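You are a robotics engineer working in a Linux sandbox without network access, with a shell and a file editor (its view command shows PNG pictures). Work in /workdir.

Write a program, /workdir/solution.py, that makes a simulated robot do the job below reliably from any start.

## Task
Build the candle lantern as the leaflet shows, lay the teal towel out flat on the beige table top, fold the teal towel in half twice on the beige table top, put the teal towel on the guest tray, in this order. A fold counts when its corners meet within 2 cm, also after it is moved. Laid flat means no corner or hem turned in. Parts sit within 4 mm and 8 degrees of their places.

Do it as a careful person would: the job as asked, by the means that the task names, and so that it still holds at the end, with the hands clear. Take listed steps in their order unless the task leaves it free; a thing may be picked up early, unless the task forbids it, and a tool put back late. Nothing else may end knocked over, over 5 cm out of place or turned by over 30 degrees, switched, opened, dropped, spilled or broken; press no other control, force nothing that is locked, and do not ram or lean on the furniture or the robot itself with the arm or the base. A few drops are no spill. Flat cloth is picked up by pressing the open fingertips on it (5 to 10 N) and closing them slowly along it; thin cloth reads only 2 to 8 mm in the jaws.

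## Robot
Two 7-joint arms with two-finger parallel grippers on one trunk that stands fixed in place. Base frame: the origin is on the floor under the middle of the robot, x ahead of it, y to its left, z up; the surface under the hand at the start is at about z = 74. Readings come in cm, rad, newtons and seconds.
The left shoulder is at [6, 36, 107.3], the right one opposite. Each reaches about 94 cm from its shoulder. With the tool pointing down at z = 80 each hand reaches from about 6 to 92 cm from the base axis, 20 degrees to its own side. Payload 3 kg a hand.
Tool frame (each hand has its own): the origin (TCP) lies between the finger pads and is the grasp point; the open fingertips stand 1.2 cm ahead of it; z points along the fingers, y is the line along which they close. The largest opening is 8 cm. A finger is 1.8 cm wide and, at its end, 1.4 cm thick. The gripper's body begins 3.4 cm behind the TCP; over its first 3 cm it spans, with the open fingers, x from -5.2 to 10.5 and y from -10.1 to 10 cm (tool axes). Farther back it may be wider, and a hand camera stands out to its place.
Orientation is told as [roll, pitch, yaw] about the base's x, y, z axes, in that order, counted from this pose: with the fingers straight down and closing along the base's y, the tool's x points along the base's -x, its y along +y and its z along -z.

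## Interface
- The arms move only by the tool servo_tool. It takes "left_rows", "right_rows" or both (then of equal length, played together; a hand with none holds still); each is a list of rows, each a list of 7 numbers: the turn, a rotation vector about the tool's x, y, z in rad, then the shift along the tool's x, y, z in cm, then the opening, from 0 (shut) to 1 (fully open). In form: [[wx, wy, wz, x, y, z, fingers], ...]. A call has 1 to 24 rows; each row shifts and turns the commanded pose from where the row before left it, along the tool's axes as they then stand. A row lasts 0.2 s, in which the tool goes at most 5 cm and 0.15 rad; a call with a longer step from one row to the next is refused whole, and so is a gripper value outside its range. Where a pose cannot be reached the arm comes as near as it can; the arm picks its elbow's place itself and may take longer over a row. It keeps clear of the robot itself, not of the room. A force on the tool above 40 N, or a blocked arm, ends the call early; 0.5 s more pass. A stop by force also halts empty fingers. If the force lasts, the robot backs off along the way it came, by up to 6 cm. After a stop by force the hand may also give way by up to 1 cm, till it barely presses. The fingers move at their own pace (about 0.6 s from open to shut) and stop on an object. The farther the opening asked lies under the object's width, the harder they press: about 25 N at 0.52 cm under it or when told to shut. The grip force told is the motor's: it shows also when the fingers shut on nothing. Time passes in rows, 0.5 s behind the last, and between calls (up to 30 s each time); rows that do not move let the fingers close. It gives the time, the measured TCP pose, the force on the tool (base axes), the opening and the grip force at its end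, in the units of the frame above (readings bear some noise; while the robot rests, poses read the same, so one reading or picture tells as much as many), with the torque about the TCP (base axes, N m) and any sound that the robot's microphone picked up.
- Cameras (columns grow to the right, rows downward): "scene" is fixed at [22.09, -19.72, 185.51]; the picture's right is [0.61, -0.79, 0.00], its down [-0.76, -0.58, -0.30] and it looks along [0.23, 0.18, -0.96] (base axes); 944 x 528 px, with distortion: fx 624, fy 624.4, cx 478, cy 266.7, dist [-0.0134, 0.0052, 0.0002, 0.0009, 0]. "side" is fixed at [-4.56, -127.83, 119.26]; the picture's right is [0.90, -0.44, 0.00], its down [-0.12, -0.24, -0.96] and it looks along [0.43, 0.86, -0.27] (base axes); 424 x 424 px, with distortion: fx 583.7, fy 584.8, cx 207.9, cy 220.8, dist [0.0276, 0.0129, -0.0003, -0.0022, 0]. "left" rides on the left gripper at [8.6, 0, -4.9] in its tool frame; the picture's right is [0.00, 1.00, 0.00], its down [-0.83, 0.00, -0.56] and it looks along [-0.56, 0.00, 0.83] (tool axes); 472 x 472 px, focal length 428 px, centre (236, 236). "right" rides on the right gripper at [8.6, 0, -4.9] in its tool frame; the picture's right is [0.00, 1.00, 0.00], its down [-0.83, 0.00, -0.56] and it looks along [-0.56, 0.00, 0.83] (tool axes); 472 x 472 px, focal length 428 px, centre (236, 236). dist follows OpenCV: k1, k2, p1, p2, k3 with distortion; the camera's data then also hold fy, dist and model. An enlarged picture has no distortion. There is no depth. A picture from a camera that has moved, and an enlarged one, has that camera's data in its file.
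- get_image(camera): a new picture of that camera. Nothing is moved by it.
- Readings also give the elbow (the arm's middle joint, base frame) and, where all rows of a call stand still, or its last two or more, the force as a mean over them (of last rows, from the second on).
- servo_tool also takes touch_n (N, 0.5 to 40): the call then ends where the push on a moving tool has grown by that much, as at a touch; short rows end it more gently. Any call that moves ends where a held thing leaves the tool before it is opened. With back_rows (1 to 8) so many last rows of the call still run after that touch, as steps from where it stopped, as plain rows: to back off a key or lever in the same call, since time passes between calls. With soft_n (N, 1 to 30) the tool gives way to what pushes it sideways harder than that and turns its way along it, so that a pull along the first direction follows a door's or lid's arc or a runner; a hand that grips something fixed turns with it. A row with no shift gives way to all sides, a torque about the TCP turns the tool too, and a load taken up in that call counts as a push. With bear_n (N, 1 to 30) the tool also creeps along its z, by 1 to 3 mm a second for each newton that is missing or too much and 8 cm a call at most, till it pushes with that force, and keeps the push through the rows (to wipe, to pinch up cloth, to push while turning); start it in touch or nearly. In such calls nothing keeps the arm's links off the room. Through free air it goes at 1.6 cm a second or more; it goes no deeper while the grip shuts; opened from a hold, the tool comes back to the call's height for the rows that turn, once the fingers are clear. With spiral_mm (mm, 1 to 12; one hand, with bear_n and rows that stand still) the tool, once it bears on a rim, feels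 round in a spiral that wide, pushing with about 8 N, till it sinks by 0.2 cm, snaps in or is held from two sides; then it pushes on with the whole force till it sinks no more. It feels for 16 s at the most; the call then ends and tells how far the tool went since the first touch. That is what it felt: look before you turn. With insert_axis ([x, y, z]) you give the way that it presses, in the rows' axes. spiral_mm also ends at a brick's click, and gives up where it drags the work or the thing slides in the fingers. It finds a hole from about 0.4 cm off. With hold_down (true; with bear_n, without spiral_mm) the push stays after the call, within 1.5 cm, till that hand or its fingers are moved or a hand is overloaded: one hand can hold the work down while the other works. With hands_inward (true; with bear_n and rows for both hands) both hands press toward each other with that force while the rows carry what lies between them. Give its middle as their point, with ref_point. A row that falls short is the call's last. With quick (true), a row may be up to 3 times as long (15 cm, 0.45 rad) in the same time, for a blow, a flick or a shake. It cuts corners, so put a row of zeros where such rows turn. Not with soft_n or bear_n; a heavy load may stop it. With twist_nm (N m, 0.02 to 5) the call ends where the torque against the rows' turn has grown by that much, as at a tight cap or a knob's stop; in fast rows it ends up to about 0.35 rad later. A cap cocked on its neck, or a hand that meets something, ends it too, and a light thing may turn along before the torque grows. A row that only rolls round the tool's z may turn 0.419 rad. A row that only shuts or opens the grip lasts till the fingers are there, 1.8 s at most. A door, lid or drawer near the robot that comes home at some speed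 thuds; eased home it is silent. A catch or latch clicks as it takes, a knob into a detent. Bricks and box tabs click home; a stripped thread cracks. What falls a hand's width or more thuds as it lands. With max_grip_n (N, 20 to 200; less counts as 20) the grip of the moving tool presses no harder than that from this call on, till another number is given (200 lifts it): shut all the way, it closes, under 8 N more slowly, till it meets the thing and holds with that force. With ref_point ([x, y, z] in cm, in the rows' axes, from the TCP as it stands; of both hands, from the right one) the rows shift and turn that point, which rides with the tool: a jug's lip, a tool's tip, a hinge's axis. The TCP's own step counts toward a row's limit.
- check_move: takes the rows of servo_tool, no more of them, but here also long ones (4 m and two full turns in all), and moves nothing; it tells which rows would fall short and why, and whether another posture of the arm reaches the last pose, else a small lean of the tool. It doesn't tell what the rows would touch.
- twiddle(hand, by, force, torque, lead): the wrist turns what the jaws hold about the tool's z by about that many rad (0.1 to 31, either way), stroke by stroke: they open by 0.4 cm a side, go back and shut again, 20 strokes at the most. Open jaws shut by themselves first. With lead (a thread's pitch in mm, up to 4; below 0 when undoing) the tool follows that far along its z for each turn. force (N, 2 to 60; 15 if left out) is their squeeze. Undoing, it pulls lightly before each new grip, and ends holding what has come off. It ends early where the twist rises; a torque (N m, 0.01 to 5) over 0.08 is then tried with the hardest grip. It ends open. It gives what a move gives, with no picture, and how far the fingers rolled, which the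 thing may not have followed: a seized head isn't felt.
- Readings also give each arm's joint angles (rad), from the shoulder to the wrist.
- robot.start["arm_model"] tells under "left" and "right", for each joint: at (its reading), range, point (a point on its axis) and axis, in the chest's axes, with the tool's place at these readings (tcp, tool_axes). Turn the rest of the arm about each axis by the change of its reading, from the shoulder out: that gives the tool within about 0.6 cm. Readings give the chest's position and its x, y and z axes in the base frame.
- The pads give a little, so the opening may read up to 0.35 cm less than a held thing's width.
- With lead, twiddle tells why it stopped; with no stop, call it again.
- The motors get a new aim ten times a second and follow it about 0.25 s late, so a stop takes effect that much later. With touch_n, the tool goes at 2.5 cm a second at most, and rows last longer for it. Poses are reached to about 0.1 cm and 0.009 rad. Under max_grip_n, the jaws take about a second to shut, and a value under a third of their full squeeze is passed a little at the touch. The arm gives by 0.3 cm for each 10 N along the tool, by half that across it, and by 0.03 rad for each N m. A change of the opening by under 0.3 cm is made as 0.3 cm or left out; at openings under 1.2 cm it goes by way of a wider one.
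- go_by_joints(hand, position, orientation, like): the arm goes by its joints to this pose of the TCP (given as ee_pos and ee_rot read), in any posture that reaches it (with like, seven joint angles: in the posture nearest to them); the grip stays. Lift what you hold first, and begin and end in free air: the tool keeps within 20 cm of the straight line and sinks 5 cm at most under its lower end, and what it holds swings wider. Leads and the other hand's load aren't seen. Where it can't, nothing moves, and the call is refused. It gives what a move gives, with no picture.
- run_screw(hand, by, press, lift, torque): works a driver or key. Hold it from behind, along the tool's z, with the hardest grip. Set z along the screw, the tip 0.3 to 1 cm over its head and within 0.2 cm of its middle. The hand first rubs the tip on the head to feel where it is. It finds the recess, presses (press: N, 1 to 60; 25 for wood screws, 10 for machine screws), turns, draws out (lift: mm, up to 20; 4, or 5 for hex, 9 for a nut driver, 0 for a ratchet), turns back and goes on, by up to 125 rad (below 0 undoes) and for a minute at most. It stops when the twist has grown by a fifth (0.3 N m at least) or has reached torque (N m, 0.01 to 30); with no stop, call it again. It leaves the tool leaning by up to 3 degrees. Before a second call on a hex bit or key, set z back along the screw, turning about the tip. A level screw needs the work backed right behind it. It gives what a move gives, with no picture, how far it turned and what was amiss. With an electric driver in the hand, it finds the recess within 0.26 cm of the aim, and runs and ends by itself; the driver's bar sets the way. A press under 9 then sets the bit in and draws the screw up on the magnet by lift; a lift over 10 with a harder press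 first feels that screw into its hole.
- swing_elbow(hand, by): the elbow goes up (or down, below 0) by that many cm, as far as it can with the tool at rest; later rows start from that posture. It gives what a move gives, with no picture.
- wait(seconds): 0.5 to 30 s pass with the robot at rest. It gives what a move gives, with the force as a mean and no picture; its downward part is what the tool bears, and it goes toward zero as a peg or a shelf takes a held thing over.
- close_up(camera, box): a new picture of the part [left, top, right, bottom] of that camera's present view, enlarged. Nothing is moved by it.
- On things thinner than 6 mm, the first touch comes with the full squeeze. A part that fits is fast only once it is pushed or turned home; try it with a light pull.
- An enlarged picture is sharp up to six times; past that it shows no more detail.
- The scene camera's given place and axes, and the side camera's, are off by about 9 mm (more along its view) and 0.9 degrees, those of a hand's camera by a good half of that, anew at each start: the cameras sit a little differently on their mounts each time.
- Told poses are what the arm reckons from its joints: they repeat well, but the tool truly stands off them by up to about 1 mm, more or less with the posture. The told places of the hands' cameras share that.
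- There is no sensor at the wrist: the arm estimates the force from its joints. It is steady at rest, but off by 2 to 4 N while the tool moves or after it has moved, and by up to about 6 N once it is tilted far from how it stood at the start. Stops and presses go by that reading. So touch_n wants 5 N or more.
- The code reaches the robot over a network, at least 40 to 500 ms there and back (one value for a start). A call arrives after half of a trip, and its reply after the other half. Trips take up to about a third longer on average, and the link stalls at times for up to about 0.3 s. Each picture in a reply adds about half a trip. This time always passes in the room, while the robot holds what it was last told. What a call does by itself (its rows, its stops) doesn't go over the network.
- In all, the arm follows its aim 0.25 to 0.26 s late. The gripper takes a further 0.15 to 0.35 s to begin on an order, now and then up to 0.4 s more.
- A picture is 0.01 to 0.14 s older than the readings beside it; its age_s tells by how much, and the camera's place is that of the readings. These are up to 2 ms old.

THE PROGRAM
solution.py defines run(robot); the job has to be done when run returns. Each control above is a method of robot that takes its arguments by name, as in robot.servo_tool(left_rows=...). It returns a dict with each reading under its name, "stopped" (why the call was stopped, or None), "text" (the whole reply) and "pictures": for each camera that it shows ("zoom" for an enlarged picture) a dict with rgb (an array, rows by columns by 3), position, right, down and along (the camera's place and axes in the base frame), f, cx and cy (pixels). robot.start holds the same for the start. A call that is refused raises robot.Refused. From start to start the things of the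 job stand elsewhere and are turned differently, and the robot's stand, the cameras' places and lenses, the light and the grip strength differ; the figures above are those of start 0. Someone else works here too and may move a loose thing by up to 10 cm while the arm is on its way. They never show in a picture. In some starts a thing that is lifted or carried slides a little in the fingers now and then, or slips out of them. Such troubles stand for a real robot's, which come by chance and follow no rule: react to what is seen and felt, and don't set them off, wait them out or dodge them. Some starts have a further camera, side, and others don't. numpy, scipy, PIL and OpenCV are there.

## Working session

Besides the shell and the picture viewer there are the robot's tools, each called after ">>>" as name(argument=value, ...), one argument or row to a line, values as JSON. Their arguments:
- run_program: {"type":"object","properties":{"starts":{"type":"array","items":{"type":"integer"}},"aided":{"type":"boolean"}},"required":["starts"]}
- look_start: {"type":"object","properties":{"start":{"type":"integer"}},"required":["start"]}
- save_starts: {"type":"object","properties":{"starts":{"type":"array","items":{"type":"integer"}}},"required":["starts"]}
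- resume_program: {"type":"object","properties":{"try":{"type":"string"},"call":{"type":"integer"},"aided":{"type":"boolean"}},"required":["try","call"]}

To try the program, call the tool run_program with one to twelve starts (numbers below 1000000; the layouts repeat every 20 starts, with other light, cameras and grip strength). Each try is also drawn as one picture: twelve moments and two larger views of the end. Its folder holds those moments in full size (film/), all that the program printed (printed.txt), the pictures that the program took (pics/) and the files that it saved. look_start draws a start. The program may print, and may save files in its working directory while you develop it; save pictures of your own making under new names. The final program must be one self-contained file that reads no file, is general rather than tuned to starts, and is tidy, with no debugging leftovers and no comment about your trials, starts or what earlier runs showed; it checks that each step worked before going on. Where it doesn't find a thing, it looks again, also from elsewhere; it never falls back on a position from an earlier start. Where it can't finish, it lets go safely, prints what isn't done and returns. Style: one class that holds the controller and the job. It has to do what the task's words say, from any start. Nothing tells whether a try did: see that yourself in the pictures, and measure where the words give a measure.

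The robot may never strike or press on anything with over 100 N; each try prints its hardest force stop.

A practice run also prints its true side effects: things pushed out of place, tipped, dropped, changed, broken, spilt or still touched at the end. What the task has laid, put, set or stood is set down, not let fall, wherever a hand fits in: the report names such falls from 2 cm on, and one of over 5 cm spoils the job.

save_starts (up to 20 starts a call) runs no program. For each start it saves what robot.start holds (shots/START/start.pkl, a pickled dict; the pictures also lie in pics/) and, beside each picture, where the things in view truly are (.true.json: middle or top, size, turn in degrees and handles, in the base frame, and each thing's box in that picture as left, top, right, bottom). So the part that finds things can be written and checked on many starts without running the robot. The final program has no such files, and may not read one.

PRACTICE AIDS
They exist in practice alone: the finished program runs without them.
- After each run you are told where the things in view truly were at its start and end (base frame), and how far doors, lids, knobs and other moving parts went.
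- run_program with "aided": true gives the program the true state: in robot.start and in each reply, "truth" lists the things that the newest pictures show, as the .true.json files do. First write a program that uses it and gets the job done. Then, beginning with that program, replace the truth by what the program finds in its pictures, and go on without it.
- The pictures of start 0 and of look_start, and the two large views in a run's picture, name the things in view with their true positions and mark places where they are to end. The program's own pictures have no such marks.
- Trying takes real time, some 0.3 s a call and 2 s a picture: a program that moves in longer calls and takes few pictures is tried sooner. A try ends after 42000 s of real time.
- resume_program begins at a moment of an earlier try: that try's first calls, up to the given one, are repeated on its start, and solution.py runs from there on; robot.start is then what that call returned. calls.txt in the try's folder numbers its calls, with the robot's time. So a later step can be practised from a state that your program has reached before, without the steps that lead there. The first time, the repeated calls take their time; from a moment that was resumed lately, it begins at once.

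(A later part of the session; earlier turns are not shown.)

```bash
cd /workdir; ls; ls dev tools; wc -l src/main.py solution.py; cat dev/x10.py; cat dev/x9.py; cat dev/x6.py
```

```text
dev
off
pics
runs
shots
solution.py
src
start0
tools
v
dev:
base.py
cloth.py
e1.py
e10.py
e11.py
e12.py
e2.py
e3.py
e4.py
e5.py
e6.py
e7.py
e8.py
e9.py
fk.py
lant.py
runner.py
spy.py
stamp.py
x1.py
x10.py
x2.py
x3.py
x4.py
x5.py
x6.py
x7.py
x8.py
x9.py

tools:
build.sh
go.sh
lg.py
mock.py
mont.py
pk.py
tl.py
   993 src/main.py
  1213 solution.py
  2206 total
def _fold1(j,towel,V):
    outward,grips,ends=-across(j.leftward(towel)),{},{}; x,reach=56,TOWEL.width/2-3.2
    for hand,pitch in(('left',.25),('right',-.1)):
        grips[hand]=j.midline(towel,outward,SIDE[hand]*reach)+V.shift*across(outward),attitude(heading(outward)+V.psi,pitch)
        ends[hand]=vec(x+SIDE[hand]*reach,-5),attitude(V.psi,pitch)
    j.travel({h:(above(xy,18)+(0,6*SIDE[h],0),ax,6) for h,(xy,ax) in grips.items()})
    _pinch(j,grips,6,10,1,3.2); j.drape(ends,vec(0,-1),22.2,26,3.0); j.release(HANDS); _T(j,'half')
    return j.look_at_towel(vec(x,6),48)
def _classic(j,half,V):
    grips,ends={},{}; axis=j.leftward(half); out=-across(axis); A,O=((half.points-half.box.middle)@np.c_[axis,out]).T
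    for h,along in(('left',half.box.width/2-V.a),('right',V.b-half.box.width/2)):
        ax=attitude(heading(axis)-math.pi/2-SIDE[h]*math.pi/2,-.25); base=half.box.middle+along*axis-1.2*ax[:2,2]
        o=O[np.abs(A-along)<1]; lo,hi=np.percentile(o,[1,99]); print(h,'edges',_f(base+lo*out),_f(base+hi*out))
        grips[h]=(base+(hi-V.c)*out,ax); ends[h]=base+(lo+V.land[h])*out
    j.travel({h:(above(xy,14),ax,V.gap) for h,(xy,ax) in grips.items()})
    _pinch(j,grips,V.gap,V.force,2,3.8); print('   TCP',_f(j.at('left'),1),'elb',j.state['left_elbow'],j.state['right_elbow'])
    P=lambda pts:{h:[(above(ends[h]+s*(grips[h][0]-ends[h]),z),) for s,z in pts] for h in HANDS}
    j.move(P(((.83,7.5),(.58,11.5),(.33,12),(.12,9.5))),3); _T(j,'top'); _snap(j,'top','left');  _snap(j,'top')
    j.move(P(((.03,6),(0,4))),3); print('   TCP',_f(j.at('left'),1),'elb',j.state['left_elbow'],j.state['right_elbow'])
    j.play({h:[(j.at(h)+(0,0,.02*i),j.pose[h][1],g) for i,g in enumerate((1.5,2.5,3.5,5,5))] for h in HANDS})
    for h in HANDS: j.held[h]=None
    j.rise(HANDS,10,2); _T(j,'gone')
    return j.look_at_towel((ends['left']+ends['right'])/2+3*out,42)
def _snap(j,tag,cam='right'):
    j.robot.stack+= [tag,'s']; j.robot.get_image(camera=cam); del j.robot.stack[-2:]
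def _job(j):
    _setup(j); t=j.look_at_towel()
    V=Record(psi=-0.22,shift=0.3,a=2.5,b=3.0,c=2.7,gap=5.6,force=10,land={'left':7.6,'right':6.9},k=7,along=0,kforce=11,lay=[(5,10.5),(0,7),(-.5,5.2)])
    _keel(j,_classic(j,_fold1(j,t,V),V),V)
def _edge(j,half,V,sgn):
    grips,mid={},{}; axis=j.leftward(half); out=-across(axis)
    for h,along in(('left',half.box.width/2-V.a),('right',V.b-half.box.width/2)):
        ax=attitude(heading(axis)-math.pi/2-SIDE[h]*math.pi/2,-.15); mid[h]=j.midline(half,axis,along)-1.2*ax[:2,2]
        grips[h]=(mid[h]+sgn*(29.5/2-V.c)*out,ax)
    j.travel({h:(above(xy,14),ax,V.gap) for h,(xy,ax) in grips.items()})
    _pinch(j,grips,V.gap,V.force,2,3.8)
    return (lambda pts:{h:[(above(mid[h]+s*out,z),_tilt(grips[h][1],-out,r)) for s,z,r in pts] for h in HANDS}),mid,out
def _settle(j,half,V):
    P,mid,out=_edge(j,half,V,-1)
    for pts in V.settle: j.move(P(pts),3); _T(j,str(pts[-1]))
    j.release(HANDS,5.0); _T(j,'settled')
    return j.look_at_towel((mid['left']+mid['right'])/2,46)
def _classic(j,half,V):
    P,mid,out=_edge(j,half,V,1)
    j.move(P(V.path),3); _T(j,'end'); print('   TCP',_f(j.at('left'),1))
    j.play({h:[(j.at(h),j.pose[h][1],g) for g in(2.5,3.5,5,5)] for h in HANDS})
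    for h in HANDS: j.held[h]=None
    j.move({h:[(j.at(h)+(*(-V.sweep*out),3),),(j.at(h)+(*(-V.sweep*out),10),)] for h in HANDS},2); _T(j,'gone')
    return j.look_at_towel((mid['left']+mid['right'])/2-6*out,42)
def _keel(j,p,V):
    axis=j.leftward(p); out=-across(axis); nose=((p.points-p.box.middle)@out); nose=np.percentile(nose,99)
    xy=p.box.middle+V.along*axis+(nose-V.k)*out; ax=attitude(heading(axis))
    j.travel({'right':(above(xy,16),ax,8)}); _pinch(j,{'right':(xy,ax)},8,V.kforce,4,6)
    bay=j.tray.middle+TRAY.bay*j.tray.axis+V.along*j.tray.axis; at=lambda a,h:above(bay+(0,a),h)
    j.move({'right':[(above(xy+2*out,10),),(above(xy+2*out,17),),(at(12,17),attitude()),(at(5,14),)]},2.5); _T(j,'hang'); _snap(j,'hang')
    j.move({'right':[(at(*q),) for q in V.lay]},2); _T(j,'low')
    j.move({'right':[(at(V.lay[-1][0],3.4),)]},0.5,touch_n=7)
    j.fingers(['right'],[0,0,*np.linspace(2.4,OPEN,10),OPEN],bear_n=7); j.held['right']=None
    j.rise(['right'],8,2); _T(j,'placed')
    return j.look_at_towel(bay,42)
def _snap(j,tag):
    j.robot.stack+= [tag,'s']; j.robot.get_image(camera='right'); del j.robot.stack[-2:]
def _job(j):
    _setup(j); half=j.find_towel(j.look('right'))
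    V=Record(a=2.6,b=3.6,c=2.4,gap=5.2,force=10,sweep=3,settle=[[(-9,8,0),(0,18,0),(6,22,0)],[(0,17,0),(-7,9,0),(-10,3.6,0)]],
       path=[(9,7.5,.1),(4,11.5,.2),(-1,12.5,.35),(-6,10.5,.55),(-9,7,.7),(-10.2,5.6,.7)],k=7,along=0,kforce=11,lay=[(5,10.5),(0,7),(-.5,5.2)])
    _keel(j,_classic(j,_settle(j,half,V),V),V)
import os
def _K(j): return np.array(j.robot.truth.get('teal towel',{}).get('own_corners',np.zeros((4,3))))-[0,0,74]
def _T(j,tag):
    K=_K(j); D=max(np.linalg.norm((a-b)[:2]) for a in K for b in K)
    print(f"  {tag} t{j.state['t']:.0f}",' '.join(_f(k,1) for k in K),f'spread {D:.1f}','g',j.gap('left'),j.gap('right'),j.state['left_finger_force'],j.state['right_finger_force'])
def _setup(j):
    j.tray=Record(middle=vec(60.4,-48.5),axis=vec(1,0)); j.pocket=vec(73.9,-48.5,75.55); j.leaflet=Record(foot=vec(80,-14),back=vec(1,0)); j.near,j.wall=38.4,51
    j.wood={'right':vec(.1755,-.3257,5.237)} if 0 else {}
    Job.check_fold=lambda *a:None
    ft=Job.find_towel; off=vec(-.25,-.55)
    def shifted(s,v,h=0.4):
        t=ft(s,v,h)
        if t: t.points=t.points+off; t.box.middle=t.box.middle+off
        return t
    Job.find_towel=shifted
def _variant(n):
    for k in range(n):
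        try: os.mkdir(f'/tmp/var_{_STAMP}_{k}'); return k
        except OSError: pass
    return os.urandom(1)[0]%n
def _pinch(j,grips,opening,force,layers,start,final=0):
    j.move({h:[(above(xy,start+3),ax,opening),(above(xy,start),)] for h,(xy,ax) in grips.items()},3)
    rest=np.mean([j.state[h+'_wrist_force'][2] for h in grips])
    j.move({h:[(above(xy,1.05+TOWEL.thick*layers**.85),)] for h,(xy,_) in grips.items()},0.5,touch_n=8)
    op=[opening]*3+list(np.arange(opening-.36,max(final+.2,.65+.55*layers),-.36))+[final]*(3 if final else 1)
    while j.fingers(grips,op,bear_n=force+float(np.clip(rest-.5,-1.5,2.5))) and len(op)>1:
        w=max(j.gap(h) for h in grips); op=[v for v in op[1:-1] if v<w-.1]+[final]
    for h in grips: j.opening[h],j.held[h]=final,'towel'
    _T(j,'closed'); g={h:[(j.at(h)+(0,0,2.5),)] for h in grips}
    try: j.move(g,1.5)
    except RuntimeError: j.move(g,1.5)
def _tilt(ax,way,a): return Rotation.from_rotvec(a*vec(*across(way),0)).as_matrix()@ax
def _fold2(j,half,V):
    axis,grips,ends=j.leftward(half),{},{}; nose,y=44,4; way=vec(-1,0)
    for h,along in(('left',half.box.width/2-V.a),('right',V.b-half.box.width/2)):
        lean=attitude(-SIDE[h]*math.pi/2,-.15)
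        grips[h]=(j.midline(half,axis,along)-V.shift*across(axis)-1.2*lean[:2,2],attitude(heading(axis)-math.pi/2-SIDE[h]*math.pi/2,-.15))
        ends[h]=vec(nose,y+along)-1.2*lean[:2,2],_tilt(lean,way,V.roll)
    print(_f(V),_f(grips['left'][0]),_f(grips['right'][0]))
    j.travel({h:(above(xy,18),ax,V.gap) for h,(xy,ax) in grips.items()})
    _pinch(j,grips,V.gap,V.force,2,3.8,V.final)
    j.move({h:[(above(j.at(h),17),),(above(xy-way*26,16.5),)] for h,(xy,ax) in ends.items()},3); j.note(j.robot.wait(seconds=1)); _T(j,'hang')
    j.move({h:[(above(xy-way*28,15.5),ax)] for h,(xy,ax) in ends.items()},3); j.note(j.robot.wait(seconds=.5)); _T(j,'rolled')
    j.move({h:[(above(xy-way*b,z),) for b,z in((24,14.5),(8,9),(2.5,5.5),(0,V.end))] for h,(xy,_) in ends.items()},4.8); _T(j,'laid')
    j.release(HANDS,5.0); _T(j,'released')
    return j.look_at_towel(vec(nose+7,y),42)
def _rehang(j,p,V,tray):
    axis=j.leftward(p); xy=j.midline(p,axis,V.c-p.box.length/2); ax=attitude(heading(axis)-math.pi/2)
    j.travel({'right':(above(xy,16),ax,7.4)}); _pinch(j,{'right':(xy,ax)},7.4,11,4,5.5)
    if tray: way=-j.tray.axis; mid=j.tray.middle+TRAY.bay*j.tray.axis
    else: way=vec(0,-1); mid=vec(52,2)
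    H=24.2-V.c+.6*tray; ax=attitude(heading(-way)-math.pi/2); at=lambda a,h:above(mid-a*way,h); e=V.c-12.2
    j.move({'right':[(above(xy+2*axis,9),),(above(xy+5*axis,H+1.5),),(at(2,H+2.5)+(0,12*tray,0),ax),(at(4,H+2),),(at(7,H+.8),)]},2.5)
    j.note(j.robot.wait(seconds=1.5)); _T(j,'hang')
    j.move({'right':[(at(*q),) for q in((5.5,H),(0.5,H-2.7),(e+1.4,7.5),(e,5.2))]},3); _T(j,'low')
    j.move({'right':[(at(e,2.8+.6*tray),)]},0.5,touch_n=7)
    j.fingers(['right'],[0,0,*np.linspace(2.4,OPEN,10),OPEN],bear_n=7); j.held['right']=None
    j.rise(['right'],8,2); _T(j,'placed')
    return j.look_at_towel(mid,42)
def _job(j):
    _setup(j); half=j.find_towel(j.look('right')); k=_variant(2); print('variant',k,os.getcwd())
    V=Record(a=3.0,b=3.6,shift=0.0,roll=0.5,gap=7.0,force=10,final=1.6,end=4.0,c=5.0)
    p=_fold2(j,half,V); _rehang(j,p,V,0)
```

>>> resume_program(
  try="runs/006_start18",
  call=138,
  aided=true,
)

```text
start 18: the program ran to its end; ended at 352 s after 46 calls; force stops 0; side effects: none; picture: runs/029_start18/film.png
truly, at the start (base frame, cm): brass candle cup middle [45.7, 14.0, 75.1], turned 26.0 degrees; votive candle middle [77.5, 14.0, 76.7], turned 110.0 degrees; amber glass chimney middle [68.1, 30.9, 78.2], turned -30.0 degrees; teal towel middle [64.9, -14.2, 76.1], its own corners [[61.0, -8.5, 74.3], [74.8, -5.3, 75.4], [67.1, -28.9, 74.3], [53.9, -10.4, 75.0]], 28% lying open; beige table top top [73.4, -14.0, 74.0], turned -90.0 degrees; guest tray top [56.9, -48.5, 74.6], turned -90.0 degrees; guest tray middle [60.4, -48.5, 75.1], turned -90.0 degrees; leaflet middle [93.0, -2.0, 87.3], turned -86.0 degrees
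truly, at the end (base frame, cm): brass candle cup middle [74.0, -48.4, 75.7], turned 26.0 degrees; votive candle middle [74.0, -48.3, 77.7], turned 110.0 degrees; amber glass chimney middle [74.0, -48.3, 79.2], turned -30.0 degrees; teal towel middle [57.1, -47.6, 76.0], its own corners [[67.3, -38.5, 75.2], [66.4, -40.7, 74.9], [63.3, -40.2, 74.9], [66.9, -41.2, 77.0]], 27% lying open; beige table top top [73.4, -14.0, 74.0], turned -90.0 degrees; guest tray top [56.9, -48.5, 74.6], turned -90.0 degrees; guest tray middle [60.4, -48.5, 75.1], turned -90.0 degrees
```

```bash
cd /workdir; cat runs/029_start18/log.txt | cut -c1-220; ls runs/029_start18 runs/029_start18/pics
```

```text
251s #4 look_at_towel  -> towel(area 1343 45.2x30.3 at [53.1 0.1] ax [-0.01 1.00] tips [39 -22]103 [38 23]108 [68 -21]108 [68 23]112) v1 T [67.6 22.5 0.3] [38.3 22.3 0.3] [38.6 -22.3 0.6] [68.1 -22.0 0.5] open 1.0
  closed t264 [68.0 19.7 0.3] [38.3 20.0 0.3] [39.0 -19.7 0.5] [68.6 -19.5 0.5] spread 49.8 g 0.43 0.46 26.3 25.9
273s #12 drape 22.2 3.0 -> None [71.1 15.2 0.9] [41.6 15.3 0.6] [41.9 14.2 0.3] [71.6 14.3 0.3] open 0.48 | L[67.6 -5.0 77.1] g0.43 f[-1 2 2] R[44.4 -4.9 76.9] g0.43 f[-2 0 1]
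  half t277 [71.1 15.2 0.9] [41.6 15.3 0.6] [41.9 14.2 0.3] [71.6 14.3 0.3] spread 30.0 g 4.01 4.03 0.1 0.0
283s #17 look_at_towel  -> towel(area 693 30.6x23.3 at [56.3 4.1] ax [-1.00 0.01] tips [72 -7]101 [41 16]108 [42 -7]108 [72 15]121) v2 T [71.1 15.2 0.9] [41.6 15.3 0.6] [41.9 14.2 0.3] [71.6 14.3 0.3] open 0.5
left edges [41.35 13.69] [71.35 13.46]
right edges [41.55 -4.75] [70.95 -4.96]
  closed t296 [69.3 14.9 1.8] [43.5 15.3 0.6] [43.9 14.3 0.3] [69.3 14.3 0.3] spread 25.8 g 1.18 1.2 26.4 26.0
   TCP [68.6 13.4 78.1] elb [33.4, 31.2, 124.41] [34.0, -28.4, 122.29]
  top t300 [51.9 15.1 9.2] [44.4 15.5 0.7] [44.3 14.5 0.3] [51.8 14.5 7.7] spread 7.6 g 0.86 1.15 25.6 26.4
   TCP [48.8 13.6 78.0] elb [26.4, 31.8, 132.49] [27.21, -28.61, 131.0]
  gone t311 [41.1 15.2 0.4] [44.4 15.3 0.8] [44.2 14.3 0.3] [44.1 15.0 2.9] spread 3.3 g 5.02 5.04 0.1 0.0
320s #32 look_at_towel  -> towel(area 389 23.2x18.1 at [49.1 3.8] ax [0.03 1.00] tips [41 16]104 [41 -6]115 [59 15]115 [56 -7]134) v5 T [41.0 15.2 0.4] [44.4 15.3 0.8] [44.2 14.3 0.3] [44.1 15.0 2.9] open 0.29
  closed t332 [41.4 14.4 0.4] [44.8 14.9 0.8] [44.7 13.9 0.3] [44.2 14.1 2.8] spread 3.4 g 7.99 1.87 0.1 24.0
  hang t340 [63.5 -37.3 2.4] [63.1 -39.3 3.2] [60.7 -39.4 2.7] [63.5 -38.2 5.8] spread 3.5 g 7.99 1.34 0.0 26.4
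  low t342 [64.1 -38.1 2.5] [63.7 -40.3 0.9] [60.9 -40.6 0.9] [64.5 -40.7 2.9] spread 4.1 g 7.99 1.34 0.2 26.4
  placed t350 [67.3 -38.5 1.2] [66.4 -40.7 0.9] [63.3 -40.2 0.9] [66.9 -41.2 3.0] spread 4.3 g 7.99 7.99 0.1 0.2
352s #46 look_at_towel  -> towel(area 382 23.2x18.8 at [56.7 -47.4] ax [1.00 0.08] tips [47 -39]112 [68 -38]115 [46 -54]122 [68 -54]132 [46 -42]151) v7 T [67.3 -38.5 1.2] [66.4 -40.7 0.9] [63.3 -40.2 0.9] [66.9 -41.2 3.0
END 351.7 real 676
runs/029_start18:
calls.txt
film
film.png
log.txt
p001_look_at_towel_r.pkl
p002_look_at_towel_r.pkl
p003_top_l.pkl
p004_top_r.pkl
p005_look_at_towel_r.pkl
p006_hang_r.pkl
p007_look_at_towel_r.pkl
pics
printed.txt
solution.py

runs/029_start18/pics:
173_right.json
173_right.png
188_right.json
188_right.png
196_left.json
196_left.png
197_right.json
197_right.png
205_right.json
205_right.png
214_right.json
214_right.png
221_right.json
221_right.png
```

```bash
cd /workdir; sed -n 1,330p src/main.py
```

```text
"""Builds the candle lantern, lays the teal towel flat, folds it twice and puts it on the guest tray.

Lengths are in cm and angles in rad, in the robot's base frame. Things are found with the two hand
cameras. A step that goes wrong raises RuntimeError; the job then looks again and repeats the step.
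"""
import itertools
import math
from types import SimpleNamespace as Record

import cv2
import numpy as np
from scipy import ndimage
from scipy.optimize import least_squares
from scipy.spatial.transform import Rotation

HANDS = ("left", "right")
SIDE = {"left": 1, "right": -1}
OTHER = {"left": "right", "right": "left"}
OPEN = 8.0
TABLE = 74.0
CELL = 0.2                                      # grid of the maps of the table
GRID_X, GRID_Y = np.arange(14, 104, CELL), np.arange(-76, 76, CELL)

# In the leaflet's order. Heights count from the part's foot, but seat and lip (the highest thing
# that the foot must pass on its way in) count from the table.
PARTS = {
    "cup": Record(radii=(2.9, 2.65), height=2.2, grip=2.3, seat=0.6, lip=1.6),
    "candle": Record(radii=(1.85,), height=5.2, grip=4.2, seat=1.0, lip=2.8),
    "chimney": Record(radii=(2.6, 2.37), height=8.4, grip=6.6, seat=0.95, lip=6.5),
}
POCKET = Record(radii=(2.975,), height=1.55)
TRAY = Record(length=35.0, width=22.0, height=2.2, floor=0.6, pocket=13.5, bay=-3.5, bay_size=(26.5, 20.6))
LEAFLET = Record(width=42.0, height=26.5, depth=19.3, lean=0.49)
TOWEL = Record(length=44.6, width=29.5, thick=0.55)
TUNE = Record(gap1=6.0, shift1=0.3, gap2=7.0, force2=10.0, shift2=0.2, lean2=-0.15, end2=3.6)


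def vec(*values):
    return np.array(values, float)


def unit(v):
    return v / (np.linalg.norm(v) + 1e-9)


def across(v):
    return vec(-v[1], v[0])


def heading(v):
    return math.atan2(v[1], v[0])


def wrap(angle):
    return (angle + math.pi) % (2 * math.pi) - math.pi


def above(xy, height):
    return vec(xy[0], xy[1], TABLE + height)


def attitude(yaw=0.0, pitch=0.0, roll=0.0):
    """The tool's axes, as columns, for an orientation as the robot tells it."""
    return Rotation.from_euler("xyz", [roll, pitch, yaw]).as_matrix() @ np.diag([-1.0, 1.0, -1.0])


def yaw_of(axes):
    return wrap(heading(axes[:, 1]) - math.pi / 2)


def lattice(*ranges):
    return np.stack(np.meshgrid(*ranges, indexing="ij"), -1).reshape(-1, len(ranges))


def largest(mask):
    labels, count = ndimage.label(mask)
    return labels == 1 + np.argmax(np.bincount(labels.ravel())[1:]) if count else mask


def cells(mask):
    return np.argwhere(mask) * CELL + (GRID_X[0], GRID_Y[0])


def rectangle(points):
    """The smallest rectangle round the points: its middle, length, width and long axis."""
    middle, (length, width), angle = cv2.minAreaRect(points.astype(np.float32))
    axis = vec(math.cos(math.radians(angle)), math.sin(math.radians(angle)))
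    if length < width:
        length, width, axis = width, length, across(axis)
    return Record(middle=vec(*middle), length=length + CELL, width=width + CELL, axis=axis)


# Points on the gripper's body, camera and wrist, in tool axes.
HULL = np.vstack([
    lattice(np.linspace(-5.2, 4, 5), np.linspace(-10.2, 10.2, 9), [-3.4, -7, -11]),
    lattice(np.linspace(6, 11, 3), [-3.5, 0, 3.5], [-3.4, -7, -11]),
    lattice([-7, 0, 7], [-7, 0, 7], [-16, -22, -28]),
])


class Job:
    def __init__(self, robot):
        self.robot = robot
        self.state = {}
        self.pose = {}
        self.opening = dict.fromkeys(HANDS, OPEN)
        self.mount = {hand: np.zeros(6) for hand in HANDS}    # how far each camera sits off its told place
        self.wood = {}                                        # the table's colour in each camera
        self.places = {}                                      # where the foot of each lantern part is
        self.held = dict.fromkeys(HANDS)
        self.tray = self.pocket = self.leaflet = self.heap = None
        self.near = self.wall = None                          # the table's near and left edges
        self.note(robot.start)

    # ------------------------------------------------------------------ moving

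    def note(self, reply):
        self.state.update(reply)
        for hand in HANDS:
            roll, pitch, yaw = self.state[hand + "_ee_rot"]
            self.pose[hand] = (vec(*self.state[hand + "_ee_pos"]), attitude(yaw, pitch, roll))

    def at(self, hand):
        return self.pose[hand][0]

    def gap(self, hand):
        return self.state[hand + "_finger_gap"]

    def play(self, steps, **options):
        """Plays each hand's list of (position, axes, opening), a row each; returns why it stopped."""
        count = len(next(iter(steps.values())))
        before = dict(self.pose)
        for first in range(0, count, 24):
            rows = {}
            for hand, poses in steps.items():
                rows[hand + "_rows"] = []
                for position, axes, opening in poses[first:first + 24]:
                    old_position, old_axes = before[hand]
                    turn = Rotation.from_matrix(old_axes.T @ axes).as_rotvec()
                    shift = old_axes.T @ (position - old_position)
                    rows[hand + "_rows"].append([*turn.tolist(), *shift.tolist(), float(opening / OPEN)])
                    before[hand], self.opening[hand] = (position, axes), opening
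            reply = self.robot.servo_tool(**rows, **options)
            self.note(reply)
            if reply["stopped"]:
                return reply["stopped"]
        return None

    def move(self, paths, speed=4.6, **options):
        """Takes each hand through its waypoints (position, axes, opening); what is left out stays.

        speed is in cm a row. With touch_n it returns whether the hand touched something.
        """
        keys = [{hand: (*self.pose[hand], self.opening[hand]) for hand in paths}]
        for index in range(max(map(len, paths.values()))):
            key = {}
            for hand, path in paths.items():
                given = path[index] if index < len(path) else ()
                key[hand] = tuple(old if new is None else new
                                  for old, new in itertools.zip_longest(keys[-1][hand], given))
            keys.append(key)
        spans = [max(max(np.linalg.norm(b[hand][0] - a[hand][0]) / speed,
                         Rotation.from_matrix(a[hand][1].T @ b[hand][1]).magnitude() / 0.14, 1e-3)
                     for hand in paths) for a, b in zip(keys, keys[1:])]
        marks = np.r_[0, np.cumsum(spans)]
        weights = np.ones(math.ceil(marks[-1] + 1))
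        weights[[0, -1]] = 0.5
        steps = {hand: [] for hand in paths}
        for mark in np.cumsum(weights) / weights.sum() * marks[-1]:
            index = int(np.clip(np.searchsorted(marks, mark) - 1, 0, len(spans) - 1))
            share = (mark - marks[index]) / spans[index]
            for hand in paths:
                (start, axes, _), (end, end_axes, opening) = keys[index][hand], keys[index + 1][hand]
                turn = Rotation.from_rotvec(Rotation.from_matrix(axes.T @ end_axes).as_rotvec() * share)
                steps[hand].append((start + (end - start) * share, axes @ turn.as_matrix(), opening))
        stopped = self.play(steps, **options)
        if stopped and "as was asked" not in stopped:
            raise RuntimeError(stopped)
        return bool(stopped)

    def rise(self, hands, by, speed=3.0):
        self.move({hand: [(self.at(hand) + (0, 0, by),)] for hand in hands}, speed)

    def travel(self, goals, height=20.0):
        """Takes each hand to its (position, axes, opening), going up before it goes across."""
        self.move({hand: [(above(self.at(hand), max(self.at(hand)[2] - TABLE, min(height, goal[0][2] - TABLE))),), goal]
                   for hand, goal in goals.items()})

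    def fingers(self, hands, openings, **options):
        return self.play({hand: [(*self.pose[hand], opening) for opening in openings] for hand in hands}, **options)

    def park(self, hand):
        """Lifts a hand out of the way and gives its arm a plain posture, the elbow over the shoulder."""
        home = vec(58, min(self.wall - 15, 42) if hand == "left" else -38, TABLE + 44)
        if np.linalg.norm(self.at(hand) - home) > 2:
            self.travel({hand: (home, attitude(), OPEN)})
        if abs(self.state[hand + "_joint angles"][2]) > 0.3:
            swing = -SIDE[hand] * heading(home[:2] - (6, 36 * SIDE[hand]))
            try:
                self.note(self.robot.go_by_joints(hand=hand, position=home.tolist(), orientation=[0, 0, 0],
                                                  like=[swing, -0.1, 0, 2.1, 0, 1.1, swing]))
            except self.robot.Refused:
                pass

    @staticmethod
    def strain(hand, position, axes):
        """How far a pose lies outside what the arm reaches with ease; 0 inside."""
        shoulder, forward = vec(6, 36 * SIDE[hand], 107.3), axes[:, 2]
        arm = position - 20.7 * forward - shoulder
        reach = np.linalg.norm(arm - 8.8 * unit(arm - (arm @ forward) * forward))
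        roll = wrap(SIDE[hand] * (yaw_of(axes) - heading(arm)) + 0.8)
        return max(0, 23 - reach, reach - 70.5, -SIDE[hand] * position[1] - 23) + 10 * max(0, abs(roll) - 2.6)

    def room(self, position, axes, ignore=None):
        """The least distance between the gripper's body at a pose and the things round it."""
        points = position + HULL @ axes.T
        xy, height = points[:, :2], points[:, 2] - TABLE
        gaps = [height + 0.5, self.wall - points[:, 1],
                np.maximum(np.linalg.norm(xy - self.pocket[:2], axis=1) - 4, height - 10)]
        for name, foot in self.places.items():
            if name != ignore:
                gaps.append(np.maximum(np.linalg.norm(xy - foot[:2], axis=1) - PARTS[name].radii[0] - 0.7,
                                       points[:, 2] - foot[2] - PARTS[name].height + 0.7))
        along, side = np.abs((xy - self.tray.middle) @ np.c_[self.tray.axis, across(self.tray.axis)]).T
        gaps.append(np.max([along - TRAY.length / 2, side - TRAY.width / 2, height - TRAY.height + 0.7], 0))
        depth, side = ((xy - self.leaflet.foot) @ np.c_[self.leaflet.back, across(self.leaflet.back)]).T
        gaps.append(np.max([np.abs(side) - LEAFLET.width / 2, depth - LEAFLET.depth, height - LEAFLET.height,
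                            height * math.sin(LEAFLET.lean) - depth * math.cos(LEAFLET.lean)], 0))
        return np.min(gaps)

    def stance(self, hand, position, yaws, pitches=(0, 0.15, -0.15, 0.3, 0.45), ignore=None):
        """The best axes for working at a position; yaws maps each allowed yaw to what it costs."""
        choices = []
        for (yaw, cost), pitch in itertools.product(yaws.items(), pitches):
            axes = attitude(yaw, pitch)
            cost += 2 * abs(pitch) + 2 * self.strain(hand, position, axes)
            cost += 2 * max(0, 2 - self.room(position, axes, ignore))
            choices.append(Record(cost=cost, axes=axes, yaw=yaw, pitch=pitch))
        return min(choices, key=lambda choice: choice.cost)

    @staticmethod
    def viewpoint(target, height, pitch, yaw=0.0):
        """The open hand's pose from which its camera, so high over a point, has that point in the middle."""
        axes = attitude(yaw, pitch)
        sight = axes @ (-0.561, 0, 0.828)
        return target + sight * height / sight[2] - axes @ (8.6, 0, -4.9), axes, OPEN

    # ------------------------------------------------------------------ seeing

    def look(self, hand):
        """A picture with its colour gradients, its colours relative to the wood, and where no finger is."""
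        picture = self.robot.get_image(camera=hand)["pictures"][hand]
        rgb = picture["rgb"].astype(np.float32)
        red, green, blue = cv2.split(np.log(cv2.GaussianBlur(rgb, (0, 0), 0.9) + 8))
        tint = np.dstack([red - green, blue - green, green])
        if hand not in self.wood:
            self.wood[hand] = np.median(tint[(tint[..., 0] > 0.05) & (tint[..., 1] < -0.2)
                                             & (green >= np.median(green))], 0)
        smooth = np.log(cv2.GaussianBlur(rgb, (0, 0), 1.2) + 20)
        free = np.ones(green.shape, np.float32)
        slot = int(max(0, 18 * self.gap(hand) - 25))
        free[355:, :236 - slot] = free[355:, 236 + slot:] = 0
        return Record(hand=hand, picture=picture, tint=tint - self.wood[hand], free=free,
                      slopes=[cv2.Sobel(smooth, -1, dx, 1 - dx, scale=0.125) for dx in (1, 0)])

    def in_camera(self, view, points, mount=None):
        """Points of the base frame in the camera's own axes."""
        mount = self.mount[view.hand] if mount is None else mount
        axes = np.array([view.picture[name] for name in ("right", "down", "along")], float)
        origin = view.picture["position"] + mount[:3] @ axes
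        return (points - origin) @ (Rotation.from_rotvec(mount[3:]).as_matrix() @ axes).T

    def pixels(self, view, points):
        local = self.in_camera(view, points)
        centre = view.picture["cx"], view.picture["cy"]
        return (view.picture["f"] * local[..., :2] / np.maximum(local[..., 2:], 1) + centre).astype(np.float32)

    def chart(self, view, height):
        """A view as a map of the level plane at that height: three layers of colour, and where it saw."""
        pixels = self.pixels(view, lattice(GRID_X, GRID_Y, [TABLE + height])).reshape(len(GRID_X), -1, 2)
        seen = cv2.remap(view.free, pixels, None, cv2.INTER_LINEAR) > 0.99
        return *cv2.split(cv2.remap(view.tint, pixels, None, cv2.INTER_LINEAR)), seen

    def ring_scores(self, view, radii, centres, angles):
        """How clearly the view shows level circles of these radii round each centre, from 0 to 1."""
        spokes = np.c_[np.cos(angles), np.sin(angles), 0 * angles]
        ring = np.vstack([radius * spokes for radius in radii])
        tangents = np.cross((0, 0, 0.02), ring)
        scores = []
        for batch in np.array_split(centres, 1 + len(centres) // 5000):
            pixels = self.pixels(view, batch[:, None] + ring)
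            way = self.pixels(view, batch[:, None] + ring + tangents) - pixels
            way /= np.linalg.norm(way, axis=-1, keepdims=True) + 1e-9
            slope_u, slope_v = (cv2.remap(slope, pixels, None, cv2.INTER_LINEAR) for slope in view.slopes)
            edge = np.maximum(0, np.linalg.norm(slope_u * way[..., 1:] - slope_v * way[..., :1], axis=-1)
                              - np.linalg.norm(slope_u * way[..., :1] + slope_v * way[..., 1:], axis=-1))
            scores.append((edge / (edge + 0.025)).mean(1))
        return np.concatenate(scores)

    def fit_ring(self, view, radii, guess, span, depth=0.0, angles=np.linspace(0, 2 * math.pi, 48, endpoint=False)):
        """The centre of the best ring within span of a guess (and depth of its height), and its score."""
        step = 0.1
        for _ in range(3):
            centres = guess + lattice(*(np.arange(-round(s / step), round(s / step) + 1) * step
                                        for s in (span, span, depth)))
            scores = self.ring_scores(view, radii, centres, angles)
            guess, span, depth, step = centres[scores.argmax()], step, min(depth, step), step / 3
        return guess, scores.max()

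    def calibrate(self, hand, radii, centre, views):
        """Finds how the camera sits on its mount from views of one ring at a known height."""
        sightings = []
        for view in views:
            seen, score = self.fit_ring(view, radii, centre, 1.8, 1.0)
            if score > 0.4:
                sightings.append((view, self.in_camera(view, seen)))

        def misfit(unknowns):
            parts = [unknowns[:3] / 0.35, unknowns[3:6] / 0.006]
            for view, seen in sightings:
                local = self.in_camera(view, vec(*unknowns[6:], centre[2]), unknowns[:6])
                parts.append((local[:2] - seen[:2] * local[2] / seen[2]) / (0.01 + 0.001 * seen[2]))
                parts.append([(local[2] - seen[2]) / (0.05 + 0.0006 * seen[2] ** 2)])
            return np.concatenate(parts)

        if len(sightings) < 3:
            return False
        fit = least_squares(misfit, np.r_[np.zeros(6), centre[:2]], x_scale=[1, 1, 1, 0.02, 0.02, 0.02, 1, 1])
        if np.abs(fit.fun).max() > 5:
            return False
```

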